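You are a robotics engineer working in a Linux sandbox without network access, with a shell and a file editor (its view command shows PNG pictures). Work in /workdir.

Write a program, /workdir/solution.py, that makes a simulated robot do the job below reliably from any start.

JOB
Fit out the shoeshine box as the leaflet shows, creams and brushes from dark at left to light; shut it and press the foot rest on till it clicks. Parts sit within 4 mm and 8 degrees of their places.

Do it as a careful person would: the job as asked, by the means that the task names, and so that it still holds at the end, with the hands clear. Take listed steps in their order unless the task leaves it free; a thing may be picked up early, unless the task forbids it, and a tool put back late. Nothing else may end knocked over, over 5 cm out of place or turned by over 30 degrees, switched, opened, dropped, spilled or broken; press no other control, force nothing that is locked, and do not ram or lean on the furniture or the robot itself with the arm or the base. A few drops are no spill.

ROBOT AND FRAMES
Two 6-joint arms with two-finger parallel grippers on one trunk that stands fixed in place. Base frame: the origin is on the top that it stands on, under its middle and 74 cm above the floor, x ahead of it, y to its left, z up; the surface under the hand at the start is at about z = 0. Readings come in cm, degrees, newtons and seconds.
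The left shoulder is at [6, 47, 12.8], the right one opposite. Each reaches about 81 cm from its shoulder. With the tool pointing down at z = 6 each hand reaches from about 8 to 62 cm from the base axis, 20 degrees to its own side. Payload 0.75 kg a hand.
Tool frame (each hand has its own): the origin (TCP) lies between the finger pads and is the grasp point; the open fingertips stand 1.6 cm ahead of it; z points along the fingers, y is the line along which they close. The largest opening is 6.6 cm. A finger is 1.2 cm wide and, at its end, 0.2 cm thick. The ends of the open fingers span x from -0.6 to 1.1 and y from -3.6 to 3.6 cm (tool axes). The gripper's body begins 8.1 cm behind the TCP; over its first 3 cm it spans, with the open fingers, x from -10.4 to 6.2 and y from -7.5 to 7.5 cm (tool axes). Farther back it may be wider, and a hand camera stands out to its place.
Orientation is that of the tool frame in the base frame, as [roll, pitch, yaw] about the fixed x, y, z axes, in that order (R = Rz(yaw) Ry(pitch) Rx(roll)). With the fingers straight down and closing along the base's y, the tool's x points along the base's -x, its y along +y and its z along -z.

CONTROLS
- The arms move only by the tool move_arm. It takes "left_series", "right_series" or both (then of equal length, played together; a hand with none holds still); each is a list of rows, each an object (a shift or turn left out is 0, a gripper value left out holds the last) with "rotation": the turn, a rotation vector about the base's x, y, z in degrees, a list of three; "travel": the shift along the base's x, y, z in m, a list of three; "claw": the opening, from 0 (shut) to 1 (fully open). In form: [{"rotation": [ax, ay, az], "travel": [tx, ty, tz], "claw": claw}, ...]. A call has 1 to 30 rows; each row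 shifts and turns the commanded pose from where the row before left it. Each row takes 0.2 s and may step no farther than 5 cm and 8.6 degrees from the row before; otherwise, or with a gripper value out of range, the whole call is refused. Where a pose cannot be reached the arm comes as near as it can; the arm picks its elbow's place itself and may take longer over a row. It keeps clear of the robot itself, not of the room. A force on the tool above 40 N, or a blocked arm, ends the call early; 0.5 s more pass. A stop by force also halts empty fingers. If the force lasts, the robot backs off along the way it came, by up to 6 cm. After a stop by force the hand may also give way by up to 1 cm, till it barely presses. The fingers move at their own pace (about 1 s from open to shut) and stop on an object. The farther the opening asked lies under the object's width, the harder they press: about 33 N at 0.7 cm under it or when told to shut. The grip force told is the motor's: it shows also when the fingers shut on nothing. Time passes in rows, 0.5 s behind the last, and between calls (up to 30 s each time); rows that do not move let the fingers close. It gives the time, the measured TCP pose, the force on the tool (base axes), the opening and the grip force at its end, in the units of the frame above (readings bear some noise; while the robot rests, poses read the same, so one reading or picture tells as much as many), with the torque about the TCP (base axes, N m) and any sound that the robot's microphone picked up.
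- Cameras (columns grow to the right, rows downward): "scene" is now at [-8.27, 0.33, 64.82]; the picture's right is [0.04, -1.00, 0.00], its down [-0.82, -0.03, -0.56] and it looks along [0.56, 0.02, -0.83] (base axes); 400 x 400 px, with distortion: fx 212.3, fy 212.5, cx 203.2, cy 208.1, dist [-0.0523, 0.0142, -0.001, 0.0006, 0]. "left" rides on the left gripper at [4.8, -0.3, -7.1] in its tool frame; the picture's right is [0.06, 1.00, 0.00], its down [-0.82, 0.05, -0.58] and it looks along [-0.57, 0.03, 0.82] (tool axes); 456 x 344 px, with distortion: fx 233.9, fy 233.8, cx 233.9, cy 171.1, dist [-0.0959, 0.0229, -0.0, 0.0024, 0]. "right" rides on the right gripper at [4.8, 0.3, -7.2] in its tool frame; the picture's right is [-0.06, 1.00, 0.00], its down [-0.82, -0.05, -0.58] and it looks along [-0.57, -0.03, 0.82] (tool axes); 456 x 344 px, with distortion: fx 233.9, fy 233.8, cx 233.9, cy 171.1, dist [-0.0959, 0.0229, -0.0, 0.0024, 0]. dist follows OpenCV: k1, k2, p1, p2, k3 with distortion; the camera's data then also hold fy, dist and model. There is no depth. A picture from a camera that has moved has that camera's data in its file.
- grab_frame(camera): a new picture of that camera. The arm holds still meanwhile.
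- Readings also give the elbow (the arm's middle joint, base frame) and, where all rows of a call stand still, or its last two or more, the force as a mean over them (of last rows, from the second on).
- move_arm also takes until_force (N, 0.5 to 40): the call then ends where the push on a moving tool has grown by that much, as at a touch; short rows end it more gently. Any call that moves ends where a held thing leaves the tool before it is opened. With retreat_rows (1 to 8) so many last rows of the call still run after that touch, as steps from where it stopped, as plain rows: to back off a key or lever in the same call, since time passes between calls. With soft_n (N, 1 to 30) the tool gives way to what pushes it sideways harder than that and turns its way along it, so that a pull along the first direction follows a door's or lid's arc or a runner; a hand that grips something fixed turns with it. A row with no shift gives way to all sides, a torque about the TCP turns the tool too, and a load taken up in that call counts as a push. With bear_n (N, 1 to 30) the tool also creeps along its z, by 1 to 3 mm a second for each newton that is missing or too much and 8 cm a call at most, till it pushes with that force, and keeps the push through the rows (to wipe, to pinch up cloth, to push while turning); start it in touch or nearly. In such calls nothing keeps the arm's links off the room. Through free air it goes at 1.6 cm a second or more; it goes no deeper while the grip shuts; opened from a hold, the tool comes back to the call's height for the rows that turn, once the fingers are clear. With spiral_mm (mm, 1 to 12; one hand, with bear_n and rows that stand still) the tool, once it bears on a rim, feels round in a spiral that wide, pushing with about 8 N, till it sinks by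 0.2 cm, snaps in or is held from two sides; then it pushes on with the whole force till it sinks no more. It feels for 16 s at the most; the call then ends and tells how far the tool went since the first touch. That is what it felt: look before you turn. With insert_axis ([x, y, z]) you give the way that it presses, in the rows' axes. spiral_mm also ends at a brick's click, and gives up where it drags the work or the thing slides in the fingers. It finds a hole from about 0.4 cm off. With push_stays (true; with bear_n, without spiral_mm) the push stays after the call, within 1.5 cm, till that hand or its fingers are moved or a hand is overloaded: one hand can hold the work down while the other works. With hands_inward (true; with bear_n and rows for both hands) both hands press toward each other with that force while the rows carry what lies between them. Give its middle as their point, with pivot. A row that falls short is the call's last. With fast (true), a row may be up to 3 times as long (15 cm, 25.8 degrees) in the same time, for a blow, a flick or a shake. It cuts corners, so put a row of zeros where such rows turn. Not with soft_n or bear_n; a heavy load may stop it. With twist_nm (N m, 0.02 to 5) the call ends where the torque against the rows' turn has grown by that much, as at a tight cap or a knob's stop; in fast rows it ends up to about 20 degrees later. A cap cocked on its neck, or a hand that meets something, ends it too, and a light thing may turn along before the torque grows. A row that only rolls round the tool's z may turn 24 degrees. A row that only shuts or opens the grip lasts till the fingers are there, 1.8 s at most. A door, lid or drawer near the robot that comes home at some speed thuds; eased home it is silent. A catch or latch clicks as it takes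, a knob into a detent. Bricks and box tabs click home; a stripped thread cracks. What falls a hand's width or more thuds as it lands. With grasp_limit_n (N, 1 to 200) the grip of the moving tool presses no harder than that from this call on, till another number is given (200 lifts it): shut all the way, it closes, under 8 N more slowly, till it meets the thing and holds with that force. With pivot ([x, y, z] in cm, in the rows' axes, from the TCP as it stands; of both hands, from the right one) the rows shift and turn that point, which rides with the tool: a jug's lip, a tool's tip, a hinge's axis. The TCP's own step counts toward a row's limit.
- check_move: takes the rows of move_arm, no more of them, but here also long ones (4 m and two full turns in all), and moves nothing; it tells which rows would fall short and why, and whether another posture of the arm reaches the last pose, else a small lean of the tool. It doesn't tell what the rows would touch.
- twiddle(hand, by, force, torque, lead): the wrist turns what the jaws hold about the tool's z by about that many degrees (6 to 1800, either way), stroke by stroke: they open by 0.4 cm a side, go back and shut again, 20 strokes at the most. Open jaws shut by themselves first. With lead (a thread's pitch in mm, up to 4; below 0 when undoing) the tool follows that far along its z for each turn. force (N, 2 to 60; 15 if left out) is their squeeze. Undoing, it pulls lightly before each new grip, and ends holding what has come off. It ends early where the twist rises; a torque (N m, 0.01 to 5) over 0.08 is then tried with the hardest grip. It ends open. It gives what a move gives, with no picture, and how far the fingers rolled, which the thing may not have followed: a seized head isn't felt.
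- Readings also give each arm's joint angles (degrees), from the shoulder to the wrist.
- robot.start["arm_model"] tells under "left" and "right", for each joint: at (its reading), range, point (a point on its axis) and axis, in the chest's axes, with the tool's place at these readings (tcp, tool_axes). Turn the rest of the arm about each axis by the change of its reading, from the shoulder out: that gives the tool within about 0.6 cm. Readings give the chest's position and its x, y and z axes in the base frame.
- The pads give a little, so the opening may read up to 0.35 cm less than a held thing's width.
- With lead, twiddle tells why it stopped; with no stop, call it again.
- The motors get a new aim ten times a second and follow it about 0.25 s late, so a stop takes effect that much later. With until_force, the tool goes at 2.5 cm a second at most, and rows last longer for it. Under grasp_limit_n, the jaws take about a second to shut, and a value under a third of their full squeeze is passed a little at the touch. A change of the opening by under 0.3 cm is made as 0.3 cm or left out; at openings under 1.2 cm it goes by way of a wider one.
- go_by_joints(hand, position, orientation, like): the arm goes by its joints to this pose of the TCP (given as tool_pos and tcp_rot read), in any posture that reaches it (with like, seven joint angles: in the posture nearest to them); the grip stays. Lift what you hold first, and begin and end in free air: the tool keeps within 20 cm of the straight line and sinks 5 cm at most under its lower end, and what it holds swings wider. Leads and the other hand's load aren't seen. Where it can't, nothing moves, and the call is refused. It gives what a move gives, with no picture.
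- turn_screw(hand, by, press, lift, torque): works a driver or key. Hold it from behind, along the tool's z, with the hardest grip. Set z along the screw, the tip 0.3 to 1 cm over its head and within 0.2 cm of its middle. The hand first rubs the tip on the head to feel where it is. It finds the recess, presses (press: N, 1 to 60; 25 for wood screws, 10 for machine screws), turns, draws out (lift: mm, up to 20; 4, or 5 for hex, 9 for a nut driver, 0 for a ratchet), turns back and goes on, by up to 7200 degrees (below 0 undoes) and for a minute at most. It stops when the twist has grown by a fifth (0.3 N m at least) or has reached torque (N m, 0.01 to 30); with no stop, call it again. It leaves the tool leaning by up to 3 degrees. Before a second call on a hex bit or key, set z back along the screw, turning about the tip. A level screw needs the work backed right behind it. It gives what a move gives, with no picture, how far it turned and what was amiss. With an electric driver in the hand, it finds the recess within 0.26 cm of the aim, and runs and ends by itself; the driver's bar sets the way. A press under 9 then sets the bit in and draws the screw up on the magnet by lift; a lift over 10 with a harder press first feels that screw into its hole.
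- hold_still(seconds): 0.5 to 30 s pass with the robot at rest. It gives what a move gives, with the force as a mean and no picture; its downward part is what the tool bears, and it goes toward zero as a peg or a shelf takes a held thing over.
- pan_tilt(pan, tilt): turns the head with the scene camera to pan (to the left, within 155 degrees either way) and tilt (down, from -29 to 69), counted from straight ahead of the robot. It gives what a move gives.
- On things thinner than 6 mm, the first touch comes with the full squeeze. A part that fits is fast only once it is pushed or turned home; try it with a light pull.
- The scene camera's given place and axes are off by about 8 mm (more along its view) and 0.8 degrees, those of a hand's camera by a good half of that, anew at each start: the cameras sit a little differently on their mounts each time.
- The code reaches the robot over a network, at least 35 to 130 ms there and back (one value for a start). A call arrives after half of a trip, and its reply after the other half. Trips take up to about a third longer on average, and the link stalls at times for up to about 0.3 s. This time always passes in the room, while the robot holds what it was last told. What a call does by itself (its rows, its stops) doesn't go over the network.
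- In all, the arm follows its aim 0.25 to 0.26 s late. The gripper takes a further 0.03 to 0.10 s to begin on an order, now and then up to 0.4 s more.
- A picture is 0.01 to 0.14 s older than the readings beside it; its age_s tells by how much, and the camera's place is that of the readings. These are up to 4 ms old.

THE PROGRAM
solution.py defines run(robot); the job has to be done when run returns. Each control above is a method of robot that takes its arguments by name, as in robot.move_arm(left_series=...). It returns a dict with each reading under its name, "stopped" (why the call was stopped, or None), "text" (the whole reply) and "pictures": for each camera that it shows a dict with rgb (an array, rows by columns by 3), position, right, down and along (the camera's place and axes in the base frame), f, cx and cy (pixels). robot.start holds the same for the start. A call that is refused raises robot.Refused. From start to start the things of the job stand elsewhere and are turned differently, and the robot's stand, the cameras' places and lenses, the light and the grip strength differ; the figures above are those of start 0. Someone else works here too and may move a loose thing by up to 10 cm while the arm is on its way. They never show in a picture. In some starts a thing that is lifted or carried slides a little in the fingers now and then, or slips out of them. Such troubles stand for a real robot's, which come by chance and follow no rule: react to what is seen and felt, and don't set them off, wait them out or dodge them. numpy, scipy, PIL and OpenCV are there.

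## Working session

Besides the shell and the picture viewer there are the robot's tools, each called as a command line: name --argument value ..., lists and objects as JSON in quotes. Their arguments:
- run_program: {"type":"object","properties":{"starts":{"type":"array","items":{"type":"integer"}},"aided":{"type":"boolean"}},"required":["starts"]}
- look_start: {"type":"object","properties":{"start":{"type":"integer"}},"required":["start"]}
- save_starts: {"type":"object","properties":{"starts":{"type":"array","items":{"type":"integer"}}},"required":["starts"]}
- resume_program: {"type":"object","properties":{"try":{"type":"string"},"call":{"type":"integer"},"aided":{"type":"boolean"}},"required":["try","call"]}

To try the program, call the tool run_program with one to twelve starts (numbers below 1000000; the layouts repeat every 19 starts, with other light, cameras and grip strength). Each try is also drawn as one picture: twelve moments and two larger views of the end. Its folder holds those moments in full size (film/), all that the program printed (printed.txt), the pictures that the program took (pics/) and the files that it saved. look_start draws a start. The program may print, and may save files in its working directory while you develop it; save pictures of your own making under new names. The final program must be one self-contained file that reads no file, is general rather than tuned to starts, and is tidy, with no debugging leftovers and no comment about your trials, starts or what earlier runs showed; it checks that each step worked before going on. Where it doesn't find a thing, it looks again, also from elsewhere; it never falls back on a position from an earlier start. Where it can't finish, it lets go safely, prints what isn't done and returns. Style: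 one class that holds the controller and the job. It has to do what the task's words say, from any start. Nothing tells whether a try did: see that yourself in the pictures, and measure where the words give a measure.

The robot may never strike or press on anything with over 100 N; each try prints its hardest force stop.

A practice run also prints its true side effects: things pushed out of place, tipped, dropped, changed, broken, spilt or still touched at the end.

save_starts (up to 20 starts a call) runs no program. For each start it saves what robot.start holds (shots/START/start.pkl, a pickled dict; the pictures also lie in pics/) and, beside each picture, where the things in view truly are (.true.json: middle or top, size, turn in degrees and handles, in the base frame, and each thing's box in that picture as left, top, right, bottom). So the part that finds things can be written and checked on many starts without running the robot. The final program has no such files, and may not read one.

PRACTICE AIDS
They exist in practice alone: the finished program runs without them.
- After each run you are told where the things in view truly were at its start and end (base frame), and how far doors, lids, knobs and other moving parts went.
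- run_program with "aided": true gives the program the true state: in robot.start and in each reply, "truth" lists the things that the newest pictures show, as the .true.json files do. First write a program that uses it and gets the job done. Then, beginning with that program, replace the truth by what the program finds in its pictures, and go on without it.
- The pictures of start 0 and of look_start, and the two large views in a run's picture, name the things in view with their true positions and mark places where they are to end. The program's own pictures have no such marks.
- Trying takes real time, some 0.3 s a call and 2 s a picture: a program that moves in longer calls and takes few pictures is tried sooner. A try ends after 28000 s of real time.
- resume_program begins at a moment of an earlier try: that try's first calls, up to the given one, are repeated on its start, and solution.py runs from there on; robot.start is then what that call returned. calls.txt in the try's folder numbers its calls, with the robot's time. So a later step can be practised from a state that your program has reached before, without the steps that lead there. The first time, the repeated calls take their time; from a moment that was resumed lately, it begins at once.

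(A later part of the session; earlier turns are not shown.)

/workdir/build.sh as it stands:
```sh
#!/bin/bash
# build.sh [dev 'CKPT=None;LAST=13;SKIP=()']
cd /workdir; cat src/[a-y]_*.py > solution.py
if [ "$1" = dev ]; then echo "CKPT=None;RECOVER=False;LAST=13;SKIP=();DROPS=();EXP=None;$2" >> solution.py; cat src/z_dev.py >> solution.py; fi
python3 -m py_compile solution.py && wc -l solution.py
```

```bash
cd /workdir && cat src/g_move.py src/z_dev.py
```

```text
    # ---------------------------------------------------------------- moving

    def take_in(self, arm, reply):
        """Note a move's readings; a move that ended early leaves the commanded poses in doubt."""
        stopped, short = reply["stopped"], "out of reach" in reply["text"]
        for each in self.arms:
            self.note(each, tool_reading(reply, each.name))
            each.width = reply[each.name + "_gripper_width"]
            if stopped or short and each is arm:
                each.command, each.side, each.adrift = each.reading + each.lead * (not stopped), np.zeros(6), True
        self.clicked |= "snap" in reply["text"] or "click" in reply["text"]
        for each in self.arms:
            if each.held and each.width < 0.4 * each.grip_width:
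                thing, each.held = each.held, None
                self.forget(thing)
                raise RuntimeError(f"the {thing.kind} has slipped out of the fingers")
        return stopped or short

    def anchor(self, arm):
        """In free air, make the commanded pose known by giving it outright; the wrist has to stay bent down."""
        command = np.clip(arm.reading, LOWEST, HIGHEST)
        tool = links(arm, command)[2]
        for _ in range(3):
            reply = self.robot.go_by_joints(
                hand=arm.name, position=tool[:3, 3].tolist(), like=np.insert(command, 2, 0).tolist(),
                orientation=Rotation.from_matrix(tool[:3, :3]).as_euler("xyz", degrees=True).tolist())
            arm.command, arm.adrift = command, reply[arm.name + "_joint angles"][5] < 0
            self.take_in(arm, reply)
            arm.lead, arm.side = np.clip(command - arm.reading, -1.5, 1.5), np.zeros(6)
            if not arm.adrift:
                return

    def send(self, arm, commands):
        """Play commanded joint angles as rows of shifts and turns."""
        rows, before = [], links(arm, arm.command)[2]
        for T in links(arm, np.clip(commands, LOWEST - 5, HIGHEST + 3))[2]:
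            travel, rotation = T[:3, 3] - before[:3, 3], twist(T @ inv(before))[3:]
            count = int(max(norm(travel) / 4.8, norm(rotation) / 8.4)) + 1
            rows += [{"travel": (travel / count / 100).tolist(), "rotation": (rotation / count).tolist()}] * count
            before = T
        arm.command = solve(arm, before)
        for first in range(0, len(rows), 30):
            reply = self.robot.move_arm(**{arm.name + "_series": rows[first:first + 30]})
            if self.take_in(arm, reply):
                raise RuntimeError(f"the {arm.name} arm was stopped: {reply['stopped'] or 'out of reach'}")

    def set_opening(self, arm, width):
        if width == 0 or abs(width - arm.width) > 0.2:
            self.take_in(arm, self.robot.move_arm(**{arm.name + "_series": [{"claw": min(width / WIDEST, 1.0)}]}))

    def drive(self, arm, path, pace):
        """Follow true joint angles, leading each joint by its friction and its sag."""
        tools = links(arm, path)[2]
        turns = Rotation.from_matrix(tools[1:, :3, :3] @ np.swapaxes(tools[:-1, :3, :3], 1, 2)).magnitude()
        efforts = np.maximum(norm(np.diff(tools[:, :3, 3], axis=0)), np.degrees(turns) / 1.8) / pace
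        time = np.linspace(0, 1, int(efforts.sum()) + 3)[1:]
        path = resample(path, efforts, time - 0.05 * np.sin(2 * np.pi * time))
        path = path - self.offsets(arm, path)
        commands, still, far = [], arm.reading, norm(path[-1] - arm.reading) > 5
        for q in path:
            moves = np.abs(q - still) > 0.1
            arm.side, still = np.where(moves, np.sign(q - still), arm.side), np.where(moves, q, still)
            commands.append(q + arm.lead + arm.side * PLAY)
        self.send(arm, commands + commands[-1:] * int(far))
        error = twist(inv(tools[-1]) @ arm.pose)
        if (norm(error[:3]) > 2.5 or norm(error[3:]) > 5) and not arm.adrift:
            arm.adrift = True
            raise RuntimeError(f"the {arm.name} arm is held back")
        arm.lead = np.clip(arm.lead + (1 if far else 0.7) * (path[-1] - arm.reading), -3, 3)

    def straight_path(self, arm, target):
        """The joint angles on the tool's straight way to a pose, or None."""
        rotation, travel = twist(target @ inv(arm.pose))[3:], target[:3, 3] - arm.pose[:3, 3]
        shares = np.linspace(0, 1, 12)[:, None]
        turns = Rotation.from_rotvec(shares * rotation, degrees=True).as_matrix()
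        path = solve(arm, pose(turns @ arm.pose[:3, :3], arm.pose[:3, 3] + shares * travel))
        return path if in_range(path, path[0]).all() and np.abs(np.diff(path, axis=0)).max() < 20 else None

    def glide(self, arm, target, pace=1.0):
        path = self.straight_path(arm, target)
        if path is None:
            raise RuntimeError(f"the {arm.name} arm cannot move straight there")
        self.drive(arm, path, pace)

    def settle(self, arm, target):
        """Come down onto a pose; a miss is learnt and made good by coming down the same way again."""
        self.glide(arm, target)
        for allowed in (0.13, 0.14, 0.15, 0.17, 0.19, 0.22, 0.26, 0.3):
            if norm((target - arm.pose)[:3, 3] * (1, 1, 0.35)) < allowed:
                return
            lead = arm.lead
            self.glide(arm, shifted(target, 1.2 * Z))
            arm.lead = lead
            self.glide(arm, target)

    def lift(self, arm, height):
        """Raise a hand straight up, as far as the arm can."""
        for share in (1, 0.8, 0.6, 0.4, 0.2):
            path = self.straight_path(arm, shifted(arm.pose, share * height * Z))
            if path is not None:
                return self.drive(arm, path, 1.0)

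    def nudge(self, arm, step):
        """Shift the commanded pose a little; a reversal of the waist needs an extra push."""
        across = turn(2, arm.angles[0])[:, 1]
        if abs(step @ across) > 0.04:
            step = step + 0.2 * across * (np.sign(step @ across) - arm.side[0])
        shares = np.linspace(0, 1, int(norm(step) / 0.55) + 2)[1:, None]
        commands = solve(arm, shifted(links(arm, arm.command)[2], shares * step))
        arm.side = np.clip(arm.side + (commands[-1] - arm.command) / PLAY, -1, 1)
        self.send(arm, commands)

    def wiggle(self, arm, target, twirl):
        """Move the held part a little toward a tool pose in a fading circle, which frees the joints.

        On the way it is turned to and fro about the vertical by twirl degrees."""
        foot, aim = (apply(T, arm.held.local[:3, 3])[0] for T in (arm.pose, target))
        goal = shifted(at(yaw=twist(target @ inv(arm.pose))[5]) @ shifted(arm.pose, -foot), aim)
        goal[:2, 3] = 0.7 * goal[:2, 3] + 0.3 * arm.pose[:2, 3]
        step = solve(arm, goal) - arm.angles - arm.side * PLAY
        turning = solve(arm, shifted(at(yaw=twirl) @ shifted(arm.pose, -foot), foot)) - arm.angles
        rates = (solve(arm, shifted(arm.pose, 0.1 * np.array([X, Y]))) - arm.angles).T @ (10, 10j)
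        time = np.arange(1, 17)[:, None] / 16
        swing = (0.15 * (1 - time) * rates + (1.6 - 0.6 * time) * PLAY * rates / np.abs(rates)) * (time < 1)
        self.send(arm, arm.command + step * np.minimum(2.5 * time, 1) + turning * np.sin(2 * np.pi * time)
                  + (swing * np.exp(6.4j * np.pi * time)).real)
        arm.side = np.zeros(6)

    def load(self, arm):
        """The balls of the fingers and of what they hold, in the tool frame."""
        balls = finger_balls(arm.width)[::2]
        if arm.held:
            points = outline(arm.held.body)
            balls = np.r_[balls, np.c_[apply(arm.held.local, points[:, :3]), points[:, 3]]]
        return balls

    def obstacles(self, arm, *without):
        """What an arm has to keep clear of when it travels."""
        return self.bodies(arm.held, *without) + self.arm_bodies(arm.other)

    def route_to(self, arm, goal):
        """A way to true joint angles that lifts the arm as far as it needs, or None."""
        lifts = np.outer((0, 5, 11, 19, 32), np.eye(6)[1])
        routes = [(arm.angles, arm.angles - a, goal - b, goal) for a in lifts for b in lifts]
        away = np.r_[PARKED[:3], (arm.angles + goal)[3:] / 2]
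        detours = [(arm.angles, arm.angles - a, away, goal - b, goal) for a in lifts[::2] for b in lifts[::2]]
        for choices in (routes, detours):
            if (route := best_route(arm, np.array(choices), self.load(arm), self.obstacles(arm))) is not None:
                return route
        return None

    def travel(self, arm, goal):
        route = self.route_to(arm, goal)
        if route is None:
            self.draw_back(arm)
            route = self.route_to(arm, goal)
        if route is None:
            raise RuntimeError(f"no free way for the {arm.name} arm")
        lengths = norm(np.diff(route, axis=0) * LEVERS)
        self.drive(arm, resample(route, lengths, np.linspace(0, 1, 120)), 3.0)

    def park(self, arm):
        goal = PARKED + np.clip(arm.angles, -60, 60) * (0, 0, 0, 0.5, 0, 1)
        if norm((goal - arm.angles)[:3]) > 8:
            self.travel(arm, goal)
        if arm.adrift:
            self.anchor(arm)

    def raise_arms(self):
        for arm in self.arms:
            for goal in (np.r_[arm.angles[0], PARKED[1:3], arm.angles[3:]], PARKED):
                self.drive(arm, np.linspace(arm.angles, goal, 20), 3.0)

    def draw_back(self, arm):
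        """Get a hand out of close quarters by the straight ways that leave it most room."""
        for _ in range(3):
            obstacles, load, best = self.obstacles(arm), self.load(arm), (0.0, None)
            balls = np.r_[load, PALM_BALLS]
            now = clearance(obstacles, arm.pose, balls, 4)
            for way in unit(np.array([Z, -arm.pose[:3, 2], Z - arm.pose[:3, 2], Z - X, Z + Y, Z - Y])):
                path = self.straight_path(arm, shifted(arm.pose, 5 * way))
                if now < 2.5 and path is not None:
                    upper, fore, tool = links(arm, path)
                    room = np.minimum(clearance(obstacles, tool, balls, 4), arm_clearance(obstacles, upper, fore) + 1)
                    gain = room[-1] - room[0] + 0.3 * way[2] - 5 * max(min(room[0], 0.5) - room.min() - 0.1, 0)
                    best = max(best, (gain, path), key=lambda option: option[0])
            if best[1] is None:
                return
            self.drive(arm, best[1], 1.0)

    def opening_for(self, tool, width, obstacles):
        """The widest useful opening around a part that leaves the fingers some room."""
        spares = np.array([2.0, 1.5, 1.1, 0.8, 0.5])
        openings = np.clip(width + spares, 1.25, WIDEST)
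        room = clearance(obstacles[2:], tool, finger_balls(openings), 2)
        return openings[np.argmax(np.minimum(spares / 2, room) + 0.01 * spares)]


# DEV HOOKS
import pickle, time, traceback, os, builtins
np.set_printoptions(precision=2, suppress=True, linewidth=200)
J=ShoeshineJob
LOG=[]; MOVES=[]
OUT=open('dev.txt','w',buffering=1)
def P(*a): builtins.print(*a,file=OUT)
def print(*a):
    P('##',*a); builtins.print(*a)
    if 'Setback' in a[0] or 'Stopped' in a[0]: P('   at',' < '.join(f.name for f in traceback.extract_tb(a[1].__traceback__)[::-1] if f.name not in('new','f')))
class Spy:
    def __init__(s,r): s.r=r; s.start=pickle.load(open('/workdir/shots/0/start.pkl','rb')) if CKPT else r.start; s.Refused=r.Refused; s.n=0; s.last={}; s.pic=None; s.clock=0; s.dropped=set(); s.fuse=None; s.rng=np.random.default_rng(int(abs(np.sum(s.start['pictures']['scene']['position']))*1e4))
    def __getattr__(s,k):
        def f(**kw):
            job=s.job; hand=k=='move_arm' and next(iter(kw))[:-7]; arm=hand and job.arms[HANDS.index(hand)]; forced=False
            if arm and arm.held and job.now in DROPS and job.now not in s.dropped and 'travel' in kw[hand+'_series'][0]:
                rows=[dict(x) for x in kw[hand+'_series']]; s.fuse=s.fuse if s.fuse is not None else int(s.rng.integers(3,19))
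                if s.fuse<len(rows):
                    rows=rows[:s.fuse+3]; rows[s.fuse]['claw']=min((arm.width+.9)/WIDEST,1); s.r.move_arm(**{hand+'_series':rows}); s.n+=1
                    kw={hand+'_series':[{'claw':0}]}; s.dropped.add(job.now); s.fuse=None; forced=True
                else: s.fuse-=len(rows)
            s.n+=1; r=getattr(s.r,k)(**kw)
            if forced: r['stopped']='forced drop'
            s.clock=r.get('clock',s.clock)
            if k=='grab_frame': s.pic=r
            else:
                s.last=r
                extra=[l for l in r['text'].split('\n') if not l.startswith(('clock','left_','right_','chest','head')) and 'joints allow' not in l and 'stops so far' not in l and 'hardest press' not in l]
                if r['stopped'] or extra: P('  !!',s.n,k,r['stopped'],' | '.join(extra)[:300],[r[h+'_wrist_force'] for h in HANDS])
            return r
        return f
def wrap(name,after=None,before=None):
    old=getattr(J,name)
    def new(self,*a,**k):
        if before: before(self,*a,**k)
        r=old(self,*a,**k)
        if after: after(self,r,*a,**k)
        return r
    setattr(J,name,new)
def bname(t): return next((k for k,v in {**SHAPES,**{'+'+k:v for k,v in STANDS.items()}}.items() if v is t.body),'*'+t.kind)
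def unname(n): return STANDS[n[1:]] if n[0]=='+' else shape(SHAPES[n[1:]].solids+STANDS[n[1:]].solids) if n[0]=='*' else SHAPES[n]
def rel(s,t):
    T=s.place_of(t)
    try: S=s.seat_of(s.now)
    except RuntimeError: return twist(T)
    return twist(inv(S)@T) if norm(S[:3,3]-T[:3,3])<12 else twist(T)
def after_look(self,cam,eye,last=None,keen=False):
    r=self.robot.pic
    LOG.append(dict(n=self.robot.n,eye=eye.name,C=self.place_of(eye),pic={k:v for k,v in r['pictures'][eye.name].items() if k!='rgb'},truth=r.get('truth'),last=last and last.kind,step=self.now,
        things=[(t.kind,bname(t),self.place_of(t),t.quality) for t in self.things],
        arms=[(a.angles,a.width,a.pose,a.fore_pose,a.upper_pose,a.errors,a.reading) for a in self.arms]))
    b=[t.quality for t in self.things if t.kind=='box']; d=lambda q: q if q is None else '%.2f'%q
    P('  look',self.robot.n,eye.name,'box',b and d(b[0]),'|',last and 'q '+str(d(last.quality)),last and rel(self,last),'bad:',[t.kind for t in self.things[1:] if t.quality==0 and t.kind not in('stand','leaflet')])
def desc(T): return 'p%s z%s cam%s'%(T[:3,3].round(1),T[:3,2].round(2),T[:3,0].round(1))
def save(self):
    r=self.robot; self.robot=None; tr=self.troubles; self.troubles=None; N=[t for t in self.nodes if hasattr(t,'body')]; B=[t.body for t in N]; names=[bname(t) for t in N]
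    L=[a.lens.image for a in self.arms]
    for a in self.arms: a.lens.image=None
    for t,n in zip(N,names): t.body=n
    pickle.dump(self.__dict__,open('ckpt%d.pkl'%r.n,'wb'))
    for t,b in zip(N,B): t.body=b
    for a,l in zip(self.arms,L): a.lens.image=l
    self.robot=r; self.troubles=tr
def before_step(self,step):
    self.now=step; P('STEP',step,STEPS[step][0],'call',self.robot.n,'clock',self.robot.clock,'cpu',round(time.process_time())); save(self)
    if step>LAST: raise KeyboardInterrupt
J.now=0
wrap('look',after_look); wrap('do_step',before=before_step)
wrap('recover',before=lambda s: (P('RECOVER',s.robot.n),s.surveyed and save(s)))
wrap('adopt',lambda s,r,e,t,f: P(' adopt',s.robot.n,e.name,t.kind,twist(s.place_of(t)).round(1),'q%.2f g%.1f sh%.2f sc%.0f'%(f.quality,f.seen.gain,f.seen.share,f.score) if hasattr(f,'quality') else 'together sc%.0f c%s tilt %.0f TRUE %s'%(f.score,apply(f.place,t.body.centre)[0].round(1),angle_between(f.place[:3,2],Z),[(x['centre'],x['tilt']) for x in s.robot.pic.get('truth') or [] if x['name'].split()[-1]==t.kind.split()[-1] and norm(x['centre']-apply(f.place,t.body.centre)[0])<5])))
wrap('spot_again',lambda s,r,*a: r is not None and P('  hint',r.round(1)))
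_work=J.work
def work(s):
    while True:
        _work(s)
        if not DROPS or len(s.done)==len(STEPS): return
        step=min(set(range(len(STEPS)))-s.done); P('SKIP',step,STEPS[step][0],s.missing()); s.withdraw_hands(); s.setbacks=0; s.inspections=[]
        if any(a.held for a in s.arms) or set(s.missing())&set(LARGE[:3]): return
        for k in s.missing():
            WANTED[k]=sum(t.kind==k for t in s.things); s.done.update(sorted(i for i,x in enumerate(STEPS) if x[0]==k and i not in s.done)[WANTED[k]-sum(x[0]==k and i in s.done for i,x in enumerate(STEPS)):])
        s.done.add(step)
        if step==9: s.done.add(10)
J.work=work
if DROPS: SETBACKS=4
wrap('forget',before=lambda s,t: P(' forget',s.robot.n,t.kind,twist(s.place_of(t)).round(1)))
wrap('survey',lambda s,r: [P(' found',t.kind,twist(s.place_of(t))[[0,1,5]].round(1),'votes %.0f'%t.votes) for t in s.things if t.kind in WANTED])
wrap('take_hold',before=lambda s,r: P(' plan',r.arm.name,'%.2f'%r.cost,desc(s.place_of(r.thing)@r.tool),solve(r.arm,s.place_of(r.thing)@r.tool).round()))
wrap('attach',lambda s,r,p,h: P(' holds',s.robot.n,p.arm.name,'width',p.arm.width,'miss',twist(h@p.grip)))
wrap('line_up',before=lambda s,th,st,rel: P(' put',th.parent.name,twist(rel),desc(s.seat_of(st)@rel@inv(th.local)),solve(th.parent,s.seat_of(st)@rel@inv(th.local)).round()))
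wrap('plan_handover',lambda s,r,th,st: P(' way %.2f'%r.cost,*((desc(inv(th.local)),'->',desc(r.grip),'at',twist(r.part).round()) if r.cost<1e9 else ())))
def after_move(tag):
    def f(s,r,arm,*a,**k):
        if arm.held and norm(s.seat_of(s.now)[:3,3]-s.place_of(arm.held)[:3,3])<12:
            P('   ',tag,s.robot.n,rel(s,arm.held),'F',s.robot.last[arm.name+'_wrist_force'],arm.width)
        elif tag=='nudge' and arm.width<.1: P('    press',s.robot.n,arm.pose[:3,3],'F',s.robot.last[arm.name+'_wrist_force'])
    return f
wrap('feel_in',lambda s,r,*a: P('  felt',r,'h %.2f'%s.heights(*a[:2]).max(),'box',twist(s.place_of(s.thing('box')))[[0,1,5]]))
wrap('sits_well',lambda s,r,t: P('  sits',r,'%.2f'%s.misplacement(t),rel(s,t)))
for _t in('wiggle','nudge','glide'): wrap(_t,after_move(_t))
wrap('drive',lambda s,r,a,path,pace: MOVES.append((s.robot.n,a.name,a.command.copy(),a.reading.copy(),a.side.copy(),a.held and a.held.kind,pace,a.lead.copy(),path[-1]-a.angles)))
wrap('set_opening',lambda s,r,a,w: w==0 and P('  shut',s.robot.n,a.name,a.width))
wrap('anchor',lambda s,r,a: P(' anchor',s.robot.n,a.name,a.command-a.reading,a.lead,s.robot.last[a.name+'_joint angles']))
wrap('wide_fit',lambda s,r,cam,eye,t,*a: r and t.kind in WANTED and P('  wide',s.robot.n,eye.name,t.kind,'q%.2f leap %.1f'%(r.quality,r.leap),twist(inv(inv(s.place_of(eye))@s.place_of(t))@r.pose)))
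def run(robot):
    job=J(Spy(robot)); job.robot.job=job
    try:
        if CKPT:
            r=job.robot; d=job.__dict__; job.__dict__={**d,**pickle.load(open(CKPT,'rb'))}; job.troubles=d['troubles']; job.moved=job.moved if isinstance(job.moved,set) else set(); job.robot=r; r.n=int(CKPT.split('ckpt')[-1][:-4]); J.raise_arms=lambda s: None
            for t in job.nodes:
                if hasattr(t,'body'): t.body=unname(t.body)
            if not RECOVER:
                old=J.recover; J.recover=lambda s: setattr(J,'recover',old)
        if EXP: exec(open(EXP).read(),{**globals(),'job':job,'s':job}); raise KeyboardInterrupt
        if SKIP: wrap('survey',lambda s,r: (s.done.update(SKIP),s.inspections.pop(0)))
        job.run()
    except KeyboardInterrupt: pass
    except Exception: traceback.print_exc(file=OUT); builtins.print(traceback.format_exc()[-300:])
    P('END',job.robot.n,job.robot.clock,round(time.process_time()))
    pickle.dump(LOG,open('log.pkl','wb')); pickle.dump(MOVES,open('moves.pkl','wb')); OUT.close()
```

```bash
cd /workdir && ./build.sh dev && cp -r src dev/src_ctx12 && df -h /workdir | tail -1 && du -sh runs
```

```text
2436 solution.py
/dev/vda        252G  5.5G   76G   7% /
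3.8G	runs
```

run_program --starts '[66,67,68,69,70,71,72,73]' --aided true

```text
start 66: the program ran to its end; ended at 1287 s after 757 calls; force stops 0; side effects: none; picture: runs/026_start66/film.png
truly, at the start (base frame, cm): long divider middle [63.0, -1.0, 2.9], turned 90.0 degrees; short divider middle [39.0, 21.0, 2.9], turned 90.0 degrees; short divider middle [39.0, 26.0, 2.9], turned 90.0 degrees; short divider middle [39.0, 31.0, 2.9], turned 90.0 degrees; black shoe cream middle [49.0, 30.5, 3.5], turned 90.0 degrees; brown shoe cream middle [49.0, 38.5, 3.5], turned 90.0 degrees; white shoe cream middle [49.0, 22.5, 3.5], turned 90.0 degrees; black shine brush middle [63.2, 37.5, 2.6], turned 90.0 degrees; cream shine brush middle [56.0, 37.5, 2.6], turned 90.0 degrees; round dauber middle [56.5, 21.0, 5.5], turned 90.0 degrees; round dauber middle [56.5, 27.0, 5.5], turned 90.0 degrees; shoe horn middle [39.0, 39.0, 6.2], turned 90.0 degrees; shoeshine lid middle [50.5, -29.8, 3.7], turned 180.0 degrees; foot rest middle [63.3, 23.1, 2.3], turned 90.0 degrees; shoeshine box leaflet middle [16.7, 3.8, 13.3], turned 87.0 degrees; shoeshine box middle [47.0, -0.2, 4.6], turned 90.0 degrees
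truly, at the end (base frame, cm): round dauber middle [43.8, 14.4, 6.3], turned 66.0 degrees; round dauber middle [50.3, 14.4, 6.3], turned 76.0 degrees; shoe horn middle [47.0, -15.2, 7.0], turned 90.0 degrees; shoeshine lid middle [47.1, -0.6, 10.4], turned 90.0 degrees; foot rest middle [47.1, -0.4, 13.5], turned 89.0 degrees; yellow t-shirt middle [32.6, -56.4, 3.2], its own corners (two of the hem, then the upper outer ends) [[41.4, -55.6, 0.2], [34.1, -56.9, 0.1], [28.1, -46.6, 0.1], [38.5, -64.0, 0.1]], the middle of its top edge [23.9, -54.1, 0.2], 22% lying open
Setback: not where it was: black brush
Done. The worst offsets seen: 1.7 mm aside (foot rest), 0.9 mm high (long divider), 1.8 degrees (cream brush)

start 67: the program ran to its end; ended at 1172 s after 565 calls; force stops 0; side effects: none; picture: runs/026_start67/film.png
truly, at the start (base frame, cm): long divider middle [63.0, -1.0, 2.9], turned 90.0 degrees; short divider middle [39.0, 21.0, 2.9], turned 90.0 degrees; short divider middle [39.0, 26.0, 2.9], turned 90.0 degrees; short divider middle [39.0, 31.0, 2.9], turned 90.0 degrees; black shoe cream middle [49.0, 30.5, 3.5], turned 90.0 degrees; brown shoe cream middle [49.0, 38.5, 3.5], turned 90.0 degrees; white shoe cream middle [49.0, 22.5, 3.5], turned 90.0 degrees; black shine brush middle [63.2, 37.5, 2.6], turned 90.0 degrees; cream shine brush middle [56.0, 37.5, 2.6], turned 90.0 degrees; round dauber middle [56.5, 21.0, 5.5], turned 90.0 degrees; round dauber middle [56.5, 27.0, 5.5], turned 90.0 degrees; shoe horn middle [39.0, 39.0, 6.2], turned 90.0 degrees; shoeshine lid middle [50.5, -29.8, 3.7], turned 180.0 degrees; foot rest middle [63.3, 23.1, 2.3], turned 90.0 degrees; shoeshine box leaflet middle [18.6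, 2.8, 13.3], turned 88.0 degrees; shoeshine box middle [47.0, -0.2, 4.6], turned 90.0 degrees
truly, at the end (base frame, cm): long divider middle [47.0, -0.6, 3.7], turned 90.0 degrees; short divider middle [43.0, 3.5, 3.7], turned 90.0 degrees; short divider middle [43.0, -4.6, 3.7], turned 90.0 degrees; short divider middle [50.9, -0.6, 3.7], turned 90.0 degrees; black shoe cream middle [43.0, -8.5, 4.3], turned 148.0 degrees; brown shoe cream middle [43.1, -0.6, 4.3], turned 73.0 degrees; white shoe cream middle [43.2, 7.5, 4.3], turned -153.0 degrees; black shine brush middle [50.8, -6.5, 3.4], turned 90.0 degrees; cream shine brush middle [51.1, 5.5, 3.4], turned 91.0 degrees; round dauber middle [56.5, 21.0, 5.5], turned 90.0 degrees; round dauber middle [56.5, 27.0, 5.5], turned 90.0 degrees; shoe horn middle [39.0, 39.0, 6.2], turned 90.0 degrees; shoeshine lid middle [50.5, -29.8, 3.7], turned 180.0 degrees; foot rest middle [63.3, 23.1, 2.3], turned 90.0 degrees; yellow t-shirt middle [32.6, -56.4, 3.2], its own corners (two of the hem, then the upper outer ends) [[41.4, -55.6, 0.2], [34.1, -56.9, 0.1], [28.1, -46.6, 0.1], [38.5, -64.0, 0.1]], the middle of its top edge [23.9, -54.1, 0.2], 22% lying open
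Setback: not where it was: black brush
Setback: no way to get the lid to its place
Setback: no way to get the lid to its place
Setback: no way to get the lid to its place
Setback: no way to get the lid to its place
Setback: no way to get the lid to its place
Setback: no way to get the lid to its place
Setback: no way to get the lid to its place
Setback: no way to get the lid to its place
Setback: no way to get the lid to its place
Not done: the lid is not in its place.
Not done: the foot rest is not in its place.
Not done: the dauber is not in its place.
Not done: the dauber is not in its place.
Not done: the shoe horn is not in its place.

start 68: the program ran to its end; ended at 1140 s after 684 calls; force stops 0; side effects: none; picture: runs/026_start68/film.png
truly, at the start (base frame, cm): long divider middle [63.0, -1.0, 2.9], turned 90.0 degrees; short divider middle [39.0, 21.0, 2.9], turned 90.0 degrees; short divider middle [39.0, 26.0, 2.9], turned 90.0 degrees; short divider middle [39.0, 31.0, 2.9], turned 90.0 degrees; black shoe cream middle [49.0, 30.5, 3.5], turned 90.0 degrees; brown shoe cream middle [49.0, 38.5, 3.5], turned 90.0 degrees; white shoe cream middle [49.0, 22.5, 3.5], turned 90.0 degrees; black shine brush middle [63.2, 37.5, 2.6], turned 90.0 degrees; cream shine brush middle [56.0, 37.5, 2.6], turned 90.0 degrees; round dauber middle [56.5, 21.0, 5.5], turned 90.0 degrees; round dauber middle [56.5, 27.0, 5.5], turned 90.0 degrees; shoe horn middle [39.0, 39.0, 6.2], turned 90.0 degrees; shoeshine lid middle [50.5, -29.8, 3.7], turned 180.0 degrees; foot rest middle [63.3, 23.1, 2.3], turned 90.0 degrees; shoeshine box leaflet middle [21.3, 5.2, 13.3], turned 87.0 degrees; shoeshine box middle [47.0, -0.2, 4.6], turned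 90.0 degrees
truly, at the end (base frame, cm): round dauber middle [43.8, 14.4, 6.3], turned 78.0 degrees; round dauber middle [50.2, 14.4, 6.3], turned 58.0 degrees; shoe horn middle [47.0, -15.3, 7.0], turned 91.0 degrees; shoeshine lid middle [47.0, -0.5, 10.4], turned 90.0 degrees; foot rest middle [47.0, -0.4, 13.5], turned 90.0 degrees; yellow t-shirt middle [32.6, -56.4, 3.2], its own corners (two of the hem, then the upper outer ends) [[41.4, -55.6, 0.2], [34.1, -56.9, 0.1], [28.1, -46.6, 0.1], [38.5, -64.0, 0.1]], the middle of its top edge [23.9, -54.1, 0.2], 22% lying open
Done. The worst offsets seen: 2.3 mm aside (cream brush), 4.0 mm high (short divider), 1.9 degrees (black brush)

start 69: the program ran to its end; ended at 1184 s after 697 calls; force stops 0; side effects: none; picture: runs/026_start69/film.png
truly, at the start (base frame, cm): long divider middle [63.0, -1.0, 2.9], turned 90.0 degrees; short divider middle [39.0, 21.0, 2.9], turned 90.0 degrees; short divider middle [39.0, 26.0, 2.9], turned 90.0 degrees; short divider middle [39.0, 31.0, 2.9], turned 90.0 degrees; black shoe cream middle [49.0, 30.5, 3.5], turned 90.0 degrees; brown shoe cream middle [49.0, 38.5, 3.5], turned 90.0 degrees; white shoe cream middle [49.0, 22.5, 3.5], turned 90.0 degrees; black shine brush middle [63.2, 37.5, 2.6], turned 90.0 degrees; cream shine brush middle [56.0, 37.5, 2.6], turned 90.0 degrees; round dauber middle [56.5, 21.0, 5.5], turned 90.0 degrees; round dauber middle [56.5, 27.0, 5.5], turned 90.0 degrees; shoe horn middle [39.0, 39.0, 6.2], turned 90.0 degrees; shoeshine lid middle [50.5, -29.8, 3.7], turned 180.0 degrees; foot rest middle [63.3, 23.1, 2.3], turned 90.0 degrees; shoeshine box leaflet middle [19.5, 10.4, 13.3], turned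 93.0 degrees; shoeshine box middle [47.0, -0.2, 4.6], turned 90.0 degrees
truly, at the end (base frame, cm): round dauber middle [43.8, 14.4, 6.3], turned 76.0 degrees; round dauber middle [50.3, 14.3, 6.3], turned 62.0 degrees; shoe horn middle [47.0, -15.2, 7.0], turned 90.0 degrees; shoeshine lid middle [47.0, -0.5, 10.4], turned 90.0 degrees; foot rest middle [47.0, -0.3, 13.5], turned 90.0 degrees; yellow t-shirt middle [32.6, -56.4, 3.2], its own corners (two of the hem, then the upper outer ends) [[41.4, -55.6, 0.2], [34.1, -56.9, 0.1], [28.1, -46.6, 0.1], [38.5, -64.0, 0.1]], the middle of its top edge [23.9, -54.1, 0.2], 22% lying open
Done. The worst offsets seen: 2.3 mm aside (cream brush), 4.1 mm high (short divider), 1.5 degrees (short divider)

start 70: the program ran to its end; ended at 1352 s after 754 calls; force stops 0; side effects: none; picture: runs/026_start70/film.png
truly, at the start (base frame, cm): long divider middle [63.0, -1.0, 2.9], turned 90.0 degrees; short divider middle [39.0, 21.0, 2.9], turned 90.0 degrees; short divider middle [39.0, 26.0, 2.9], turned 90.0 degrees; short divider middle [39.0, 31.0, 2.9], turned 90.0 degrees; black shoe cream middle [49.0, 30.5, 3.5], turned 90.0 degrees; brown shoe cream middle [49.0, 38.5, 3.5], turned 90.0 degrees; white shoe cream middle [49.0, 22.5, 3.5], turned 90.0 degrees; black shine brush middle [63.2, 37.5, 2.6], turned 90.0 degrees; cream shine brush middle [56.0, 37.5, 2.6], turned 90.0 degrees; round dauber middle [56.5, 21.0, 5.5], turned 90.0 degrees; round dauber middle [56.5, 27.0, 5.5], turned 90.0 degrees; shoe horn middle [39.0, 39.0, 6.2], turned 90.0 degrees; shoeshine lid middle [50.5, -29.8, 3.7], turned 180.0 degrees; foot rest middle [63.3, 23.1, 2.3], turned 90.0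 degrees; shoeshine box middle [47.0, -0.2, 4.6], turned 90.0 degrees; shoeshine box leaflet middle [18.8, 13.2, 13.3], turned 86.0 degrees
truly, at the end (base frame, cm): round dauber middle [43.2, 14.1, 6.3], turned 51.0 degrees; round dauber middle [49.6, 14.0, 6.3], turned -12.0 degrees; shoe horn middle [46.0, -15.5, 7.0], turned 89.0 degrees; shoeshine lid middle [46.3, -0.9, 10.4], turned 89.0 degrees; foot rest middle [46.3, -0.7, 13.5], turned 89.0 degrees; yellow t-shirt middle [32.6, -56.4, 3.2], its own corners (two of the hem, then the upper outer ends) [[41.4, -55.6, 0.2], [34.1, -56.9, 0.1], [28.1, -46.6, 0.1], [38.5, -64.0, 0.1]], the middle of its top edge [23.9, -54.1, 0.2], 22% lying open
Setback: the right arm is held back
Setback: the brown cream has slipped out of the fingers
Setback: the lid has slipped out of the fingers
Done. The worst offsets seen: 1.8 mm aside (black brush), 0.9 mm high (long divider), 2.0 degrees (dauber)

start 71: the program ran to its end; ended at 1372 s after 747 calls; force stops 0; side effects: none; picture: runs/026_start71/film.png
truly, at the start (base frame, cm): long divider middle [63.0, -1.0, 2.9], turned 90.0 degrees; short divider middle [39.0, 21.0, 2.9], turned 90.0 degrees; short divider middle [39.0, 26.0, 2.9], turned 90.0 degrees; short divider middle [39.0, 31.0, 2.9], turned 90.0 degrees; black shoe cream middle [49.0, 30.5, 3.5], turned 90.0 degrees; brown shoe cream middle [49.0, 38.5, 3.5], turned 90.0 degrees; white shoe cream middle [49.0, 22.5, 3.5], turned 90.0 degrees; black shine brush middle [63.2, 37.5, 2.6], turned 90.0 degrees; cream shine brush middle [56.0, 37.5, 2.6], turned 90.0 degrees; round dauber middle [56.5, 21.0, 5.5], turned 90.0 degrees; round dauber middle [56.5, 27.0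, 5.5], turned 90.0 degrees; shoe horn middle [39.0, 39.0, 6.2], turned 90.0 degrees; shoeshine lid middle [50.5, -29.8, 3.7], turned 180.0 degrees; foot rest middle [63.3, 23.1, 2.3], turned 90.0 degrees; shoeshine box leaflet middle [20.3, 1.9, 13.3], turned 86.0 degrees; shoeshine box middle [47.0, -0.2, 4.6], turned 90.0 degrees
truly, at the end (base frame, cm): round dauber middle [43.9, 14.4, 6.3], turned 56.0 degrees; round dauber middle [50.2, 14.4, 6.3], turned 11.0 degrees; shoe horn middle [47.1, -15.2, 7.0], turned 90.0 degrees; shoeshine lid middle [47.1, -0.6, 10.4], turned 90.0 degrees; foot rest middle [47.1, -0.4, 13.5], turned 90.0 degrees; yellow t-shirt middle [32.6, -56.4, 3.2], its own corners (two of the hem, then the upper outer ends) [[41.4, -55.6, 0.2], [34.1, -56.9, 0.1], [28.1, -46.6, 0.1], [38.5, -64.0, 0.1]], the middle of its top edge [23.9, -54.1, 0.2], 22% lying open
Setback: the fingers missed the lid
Setback: no way to hand over the lid
Done. The worst offsets seen: 1.6 mm aside (cream brush), 2.5 mm high (long divider), 2.3 degrees (cream brush)

start 72: the program ran to its end; ended at 1140 s after 689 calls; force stops 0; side effects: none; picture: runs/026_start72/film.png
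truly, at the start (base frame, cm): long divider middle [63.0, -1.0, 2.9], turned 90.0 degrees; short divider middle [39.0, 21.0, 2.9], turned 90.0 degrees; short divider middle [39.0, 26.0, 2.9], turned 90.0 degrees; short divider middle [39.0, 31.0, 2.9], turned 90.0 degrees; black shoe cream middle [49.0, 30.5, 3.5], turned 90.0 degrees; brown shoe cream middle [49.0, 38.5, 3.5], turned 90.0 degrees; white shoe cream middle [49.0, 22.5, 3.5], turned 90.0 degrees; black shine brush middle [63.2, 37.5, 2.6], turned 90.0 degrees; cream shine brush middle [56.0, 37.5, 2.6], turned 90.0 degrees; round dauber middle [56.5, 21.0, 5.5], turned 90.0 degrees; round dauber middle [56.5, 27.0, 5.5], turned 90.0 degrees; shoe horn middle [39.0, 39.0, 6.2], turned 90.0 degrees; shoeshine lid middle [50.5, -29.8, 3.7], turned 180.0 degrees; foot rest middle [63.3, 23.1, 2.3], turned 90.0 degrees; shoeshine box leaflet middle [21.6, -6.9, 13.3], turned 93.0 degrees; shoeshine box middle [47.0, -0.2, 4.6], turned 90.0 degrees
truly, at the end (base frame, cm): round dauber middle [43.8, 14.4, 6.3], turned 57.0 degrees; round dauber middle [50.2, 14.4, 6.3], turned 13.0 degrees; shoe horn middle [47.0, -15.2, 7.0], turned 91.0 degrees; shoeshine lid middle [46.9, -0.5, 10.4], turned 90.0 degrees; foot rest middle [46.9, -0.3, 13.5], turned 90.0 degrees; yellow t-shirt middle [32.6, -56.4, 3.2], its own corners (two of the hem, then the upper outer ends) [[41.4, -55.6, 0.2], [34.1, -56.9, 0.1], [28.1, -46.6, 0.1], [38.5, -64.0, 0.1]], the middle of its top edge [23.9, -54.1, 0.2], 22% lying open
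Done. The worst offsets seen: 1.6 mm aside (short divider), 3.8 mm high (short divider), 1.4 degrees (short divider)

start 73: the program ran to its end; ended at 1241 s after 719 calls; force stops 0; side effects: none; picture: runs/026_start73/film.png
truly, at the start (base frame, cm): long divider middle [63.0, -1.0, 2.9], turned 90.0 degrees; short divider middle [39.0, 21.0, 2.9], turned 90.0 degrees; short divider middle [39.0, 26.0, 2.9], turned 90.0 degrees; short divider middle [39.0, 31.0, 2.9], turned 90.0 degrees; black shoe cream middle [49.0, 30.5, 3.5], turned 90.0 degrees; brown shoe cream middle [49.0, 38.5, 3.5], turned 90.0 degrees; white shoe cream middle [49.0, 22.5, 3.5], turned 90.0 degrees; black shine brush middle [63.2, 37.5, 2.6], turned 90.0 degrees; cream shine brush middle [56.0, 37.5, 2.6], turned 90.0 degrees; round dauber middle [56.5, 21.0, 5.5], turned 90.0 degrees; round dauber middle [56.5, 27.0, 5.5], turned 90.0 degrees; shoe horn middle [39.0, 39.0, 6.2], turned 90.0 degrees; shoeshine lid middle [50.5, -29.8, 3.7], turned 180.0 degrees; foot rest middle [63.3, 23.1, 2.3], turned 90.0 degrees; shoeshine box leaflet middle [20.3, 1.3, 13.3], turned 86.0 degrees; shoeshine box middle [47.0, -0.2, 4.6], turned 90.0 degrees
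truly, at the end (base frame, cm): round dauber middle [43.7, 14.4, 6.3], turned -10.0 degrees; round dauber middle [50.1, 14.5, 6.3], turned 53.0 degrees; shoe horn middle [47.0, -15.2, 7.0], turned 90.0 degrees; shoeshine lid middle [47.0, -0.5, 10.4], turned 90.0 degrees; foot rest middle [47.0, -0.3, 13.5], turned 90.0 degrees; yellow t-shirt middle [32.6, -56.4, 3.2], its own corners (two of the hem, then the upper outer ends) [[41.4, -55.6, 0.2], [34.1, -56.9, 0.1], [28.1, -46.6, 0.1], [38.5, -64.0, 0.1]], the middle of its top edge [23.9, -54.1, 0.2], 22% lying open
Setback: the foot rest has slipped out of the fingers
Done. The worst offsets seen: 1.6 mm aside (dauber), 2.3 mm high (long divider), 1.3 degrees (dauber)
```

```bash
cd /workdir && for s in 66 67 68 69 70 71 72 73; do echo "== $s"; awk '/^STEP 9/{f=1} /^STEP 10/{f=0} f' runs/026_start$s/dev.txt | grep -E "STEP|plan|way|holds|##|  at |put|felt|sits|shut|forget|adopt" | cut -c1-260 | head -30; done
```

```text
== 66
STEP 9 lid call 478 clock 849.9 cpu 75
 plan right 5.35 p[ 52.5 -29.1   5.1] z[-0.21 -0.   -0.98] cam[-1.  -0.   0.2] [20. 42. 61.  4. 89. 19.]
  shut 488 right 3.96
 holds 488 right width 3.96 miss [-0.28 -0.    0.39 -0.1   7.82 -0.26]
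 way 2.13 p[-0.  -1.5  4.1] z[ 0.01  0.21 -0.98] cam[0.  1.  0.2] -> p[0.  1.8 3.7] z[ 0.   -0.87 -0.5 ] cam[ 0.   0.5 -0.9] at [42.  0. 14.  4. -9.  7.]
 plan left 2.13 p[40.9  1.6 18.3] z[ 0.19 -0.81 -0.56] cam[ 0.1  0.6 -0.8] [-43.  17.  93. -58.  32.  86.]
  shut 499 left 3.96
 holds 499 left width 3.96 miss [-0.08  0.07  0.06  0.26 -0.01 -0.17]
 put left [0. 0. 0. 0. 0. 0.] p[47.1  2.  11.4] z[ 0.01 -0.86 -0.51] cam[-0.   0.5 -0.9] [-34.  35.  79. -70.  49.  97.]
  felt False h 0.88 box [47.    0.41  0.48]
  felt False h 0.70 box [47.04  0.1   0.27]
  felt True h 0.09 box [47.45  0.1   0.63]
  sits True 0.36 [-0.16 -0.01 -0.09  0.12  0.44  0.34]
== 67
STEP 9 lid call 489 clock 873.8 cpu 76
## Setback: no way to get the lid to its place
   at pick_up < do_step < work
 forget 490 lid [ 51.5 -29.3   0.9  -0.1  -0.   90.4]
 adopt 498 right lid [ 51.4 -29.4   0.9  -0.1   0.   90.4] together sc622 c[ 51.4 -29.4   3.7] tilt 0 TRUE [([50.5, -29.8, 3.7], 0)]
STEP 9 lid call 498 clock 906.6 cpu 89
## Setback: no way to get the lid to its place
   at pick_up < do_step < work
 forget 499 lid [ 51.4 -29.4   0.9  -0.1   0.   90.4]
 adopt 509 right lid [ 51.6 -29.3   0.9  -0.2   0.1  90.4] together sc782 c[ 51.6 -29.3   3.7] tilt 0 TRUE [([50.5, -29.8, 3.7], 0)]
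STEP 9 lid call 509 clock 954.3 cpu 100
## Setback: no way to get the lid to its place
   at pick_up < do_step < work
 forget 510 lid [ 51.6 -29.3   0.9  -0.2   0.1  90.4]
 adopt 518 right lid [ 51.6 -29.3   0.9  -0.3   0.1  90.4] together sc647 c[ 51.5 -29.3   3.7] tilt 0 TRUE [([50.5, -29.8, 3.7], 0)]
STEP 9 lid call 518 clock 987.5 cpu 112
## Setback: no way to get the lid to its place
   at pick_up < do_step < work
 forget 519 lid [ 51.6 -29.3   0.9  -0.3   0.1  90.4]
 adopt 527 right lid [ 51.6 -29.2   0.9  -0.1  -0.   90.4] together sc744 c[ 51.6 -29.2   3.7] tilt 0 TRUE [([50.5, -29.8, 3.7], 0)]
STEP 9 lid call 527 clock 1022.1 cpu 125
## Setback: no way to get the lid to its place
   at pick_up < do_step < work
 forget 528 lid [ 51.6 -29.2   0.9  -0.1  -0.   90.4]
 adopt 536 right lid [ 51.6 -29.3   0.9  -0.1  -0.1  90.5] together sc608 c[ 51.6 -29.3   3.7] tilt 0 TRUE [([50.5, -29.8, 3.7], 0)]
STEP 9 lid call 536 clock 1058.3 cpu 137
## Setback: no way to get the lid to its place
   at pick_up < do_step < work
 forget 537 lid [ 51.6 -29.3   0.9  -0.1  -0.1  90.5]
 adopt 545 right lid [ 51.6 -29.3   0.9  -0.1   0.1  90.6] together sc674 c[ 51.6 -29.3   3.7] tilt 0 TRUE [([50.5, -29.8, 3.7], 0)]
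== 68
STEP 9 lid call 460 clock 775.1 cpu 67
 plan right 4.68 p[ 52.2 -29.8   5.1] z[-0.21  0.01 -0.98] cam[-1.   0.   0.2] [19. 41. 63.  4. 88. 19.]
  shut 470 right 3.98
 holds 470 right width 3.98 miss [-0.23 -0.03  0.38  0.06  8.24 -0.09]
 way 2.09 p[-0.  -1.5  4.2] z[-0.    0.22 -0.98] cam[0.  1.  0.2] -> p[0.  1.8 3.7] z[ 0.   -0.87 -0.5 ] cam[ 0.   0.5 -0.9] at [42. -0. 14.  4. -9.  7.]
 plan left 2.09 p[40.8  1.2 18.1] z[ 0.19 -0.81 -0.55] cam[ 0.1  0.6 -0.8] [-44.  18.  93. -59.  32.  86.]
  shut 481 left 3.98
 holds 481 left width 3.98 miss [ 0.02  0.08  0.08 -0.19  0.15 -0.03]
 put left [0. 0. 0. 0. 0. 0.] p[47.4  1.1 11.5] z[-0.01 -0.86 -0.51] cam[ 0.   0.5 -0.9] [-35.  37.  76. -69.  50.  96.]
  felt True h -0.06 box [47.48 -0.52 -0.66]
  sits True 0.28 [ 0.01 -0.02 -0.15  0.18  0.2   0.44]
== 69
STEP 9 lid call 483 clock 844.9 cpu 67
 plan right 3.32 p[ 50.8 -30.3   4.6] z[-0.33  0.06 -0.94] cam[-0.9  0.2  0.3] [17. 43. 62.  9. 93. 26.]
  shut 491 right 4.14
 holds 491 right width 4.14 miss [ 0.    0.21  0.06  3.25  0.01 -9.28]
 put right [0. 0. 0. 0. 0. 0.] p[46.8 -1.5 11.5] z[ 0.    0.34 -0.94] cam[0.  0.9 0.3] [ 44.  48.  38.  14.  80. 134.]
  felt True h 1.25 box [46.91 -0.83 -0.49]
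  sits True 0.30 [ 0.02  0.   -0.17  0.16 -0.07  0.1 ]
== 70
STEP 9 lid call 516 clock 930.1 cpu 79
 plan right 0.69 p[ 49.3 -30.7   4.6] z[-0.34  0.01 -0.94] cam[-0.9  0.   0.3] [18. 40. 66.  7. 92. 19.]
  shut 525 right 3.96
 holds 525 right width 3.96 miss [ 0.   -0.09  0.03 -0.29 -0.05  0.23]
 forget 526 lid [ 48.7 -30.7   4.2  -0.7  -0.1  88.7]
## Setback: the lid has slipped out of the fingers
   at take_in < send < drive < lift < pick_up < do_step < work
 adopt 540 right lid [ 48.6 -30.8   0.9  -0.    0.1  88.7] together sc763 c[ 48.6 -30.8   3.6] tilt 0 TRUE [([49.2, -30.2, 3.7], 0)]
STEP 9 lid call 540 clock 987.8 cpu 100
 plan right 0.72 p[ 49.3 -30.8   4.6] z[-0.34  0.01 -0.94] cam[-0.9  0.   0.3] [18. 40. 66.  6. 92. 18.]
  shut 548 right 3.96
 holds 548 right width 3.96 miss [-0.09  0.02 -0.04  0.17  0.27 -0.09]
 put right [0. 0. 0. 0. 0. 0.] p[45.9 -1.9 11.4] z[ 0.02  0.35 -0.94] cam[0.  0.9 0.3] [ 44.  44.  47.  14.  75. 134.]
  felt True h 0.09 box [45.94 -1.27 -1.97]
  sits True 0.35 [ 0.07 -0.08 -0.13  0.23  0.14  0.45]
== 71
STEP 9 lid call 487 clock 898.1 cpu 69
 plan right 4.54 p[ 52.3 -29.8   5.1] z[-0.21 -0.   -0.98] cam[-1.  -0.   0.2] [19. 41. 63.  4. 88. 18.]
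  shut 498 right 3.96
 holds 498 right width 3.96 miss [-0.36  0.06  0.32 -0.24  7.49 -0.28]
 way 2.29 p[-0.  -1.4  4.2] z[-0.01  0.23 -0.97] cam[0.  1.  0.2] -> p[0.  1.8 3.7] z[ 0.   -0.87 -0.5 ] cam[ 0.   0.5 -0.9] at [42. -0. 14.  4. -9.  7.]
 plan left 2.29 p[40.6  1.1 18.2] z[ 0.2  -0.81 -0.55] cam[ 0.1  0.6 -0.8] [-44.  17.  93. -59.  31.  86.]
  shut 509 left 4.44
## Setback: the fingers missed the lid
   at take_hold < hand_over < deliver < do_step < work
STEP 9 lid call 515 clock 950.6 cpu 71
 way inf
 forget 518 lid [ 44.2 -32.9   1.2   0.2  -0.2 -97.4]
## Setback: no way to hand over the lid
   at hand_over < deliver < do_step < work
 adopt 530 right lid [ 44.6 -33.    0.9   0.   -0.  -97.9] together sc606 c[ 44.6 -33.    3.6] tilt 0 TRUE [([44.3, -32.8, 3.7], 0)]
STEP 9 lid call 530 clock 1001.4 cpu 83
 plan right 0.08 p[ 44.4 -32.9   4.8] z[ 0.5  -0.07 -0.87] cam[-0.9  0.1 -0.5] [ 28.   7. 124. -37.  29.  66.]
  shut 539 right 3.96
 holds 539 right width 3.96 miss [-0.02  0.03 -0.08 -0.17 -0.04  0.01]
 put right [0. 0. 0. 0. 0. 0.] p[47.1 -0.7 11.6] z[ 0.    0.49 -0.87] cam[ 0.  -0.9 -0.5] [ 42.  43.  49.  23.  68. -54.]
  felt True h 0.67 box [47.17 -0.5   0.29]
  sits True 0.22 [ 0.   -0.01 -0.12  0.21  0.07 -0.02]
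== 72
STEP 9 lid call 460 clock 775.2 cpu 66
 plan right 4.66 p[ 52.4 -30.    5.1] z[-0.21 -0.   -0.98] cam[-1.   0.   0.2] [19. 41. 63.  4. 88. 18.]
  shut 469 right 3.96
 holds 469 right width 3.96 miss [-0.23 -0.02  0.59 -0.13  8.04  0.06]
 way 1.78 p[-0.  -1.6  4.4] z[-0.    0.21 -0.98] cam[0.  1.  0.2] -> p[0.  1.8 3.7] z[ 0.   -0.87 -0.5 ] cam[ 0.   0.5 -0.9] at [42. -0. 14.  4. -9.  7.]
 way 1.25 p[-0.  -1.8  5. ] z[ 0.    0.23 -0.97] cam[0.  1.  0.2] -> p[-0.   2.1  3.2] z[ 0.   -0.77 -0.64] cam[ 0.  -0.6  0.8] at [42. -0. 14.  4. -9.  7.]
 plan left 1.25 p[40.9  1.3 16.4] z[ 0.19 -0.72 -0.67] cam[-0.  -0.7  0.7] [ -45.   20.   88.  -41.   35. -112.]
  shut 482 left 3.96
 holds 482 left width 3.96 miss [ 0.02  0.02 -0.02  0.04 -0.15 -0.03]
 put left [0. 0. 0. 0. 0. 0.] p[47.3  1.2 11. ] z[ 0.   -0.77 -0.64] cam[-0.  -0.6  0.8] [-36.  37.  71. -53.  51. -99.]
  felt True h 0.14 box [47.38 -0.71 -0.14]
  sits True 0.41 [-0.13  0.09 -0.13  0.18  0.08  0.05]
== 73
STEP 9 lid call 474 clock 824.2 cpu 66
 plan right 5.35 p[ 52.5 -29.2   5.1] z[-0.21 -0.   -0.98] cam[-1.  -0.   0.2] [19. 42. 61.  4. 89. 19.]
  shut 485 right 3.98
 holds 485 right width 3.98 miss [-0.36 -0.03  0.5  -0.48  7.42 -0.04]
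 way 2.15 p[-0.  -1.5  4.5] z[-0.    0.22 -0.98] cam[0.  1.  0.2] -> p[-0.   2.1  3.2] z[ 0.   -0.77 -0.64] cam[ 0.  -0.6  0.8] at [42.  0. 14.  4. -9.  7.]
 plan left 2.15 p[40.7  1.8 18.1] z[ 0.2  -0.7  -0.69] cam[-0.  -0.7  0.7] [ -45.   18.   87.  -35.   38. -117.]
  shut 496 left 3.98
 holds 496 left width 3.98 miss [ 0.01 -0.12 -0.07 -0.33  0.15  0.04]
 put left [0. 0. 0. 0. 0. 0.] p[47.1  2.1 11. ] z[ 0.01 -0.77 -0.64] cam[ 0.  -0.6  0.8] [-36.  35.  74. -54.  50. -97.]
  felt True h 0.14 box [47.24  0.15  0.55]
  sits True 0.34 [-0.06  0.09 -0.15  0.13  0.28 -0.07]
```

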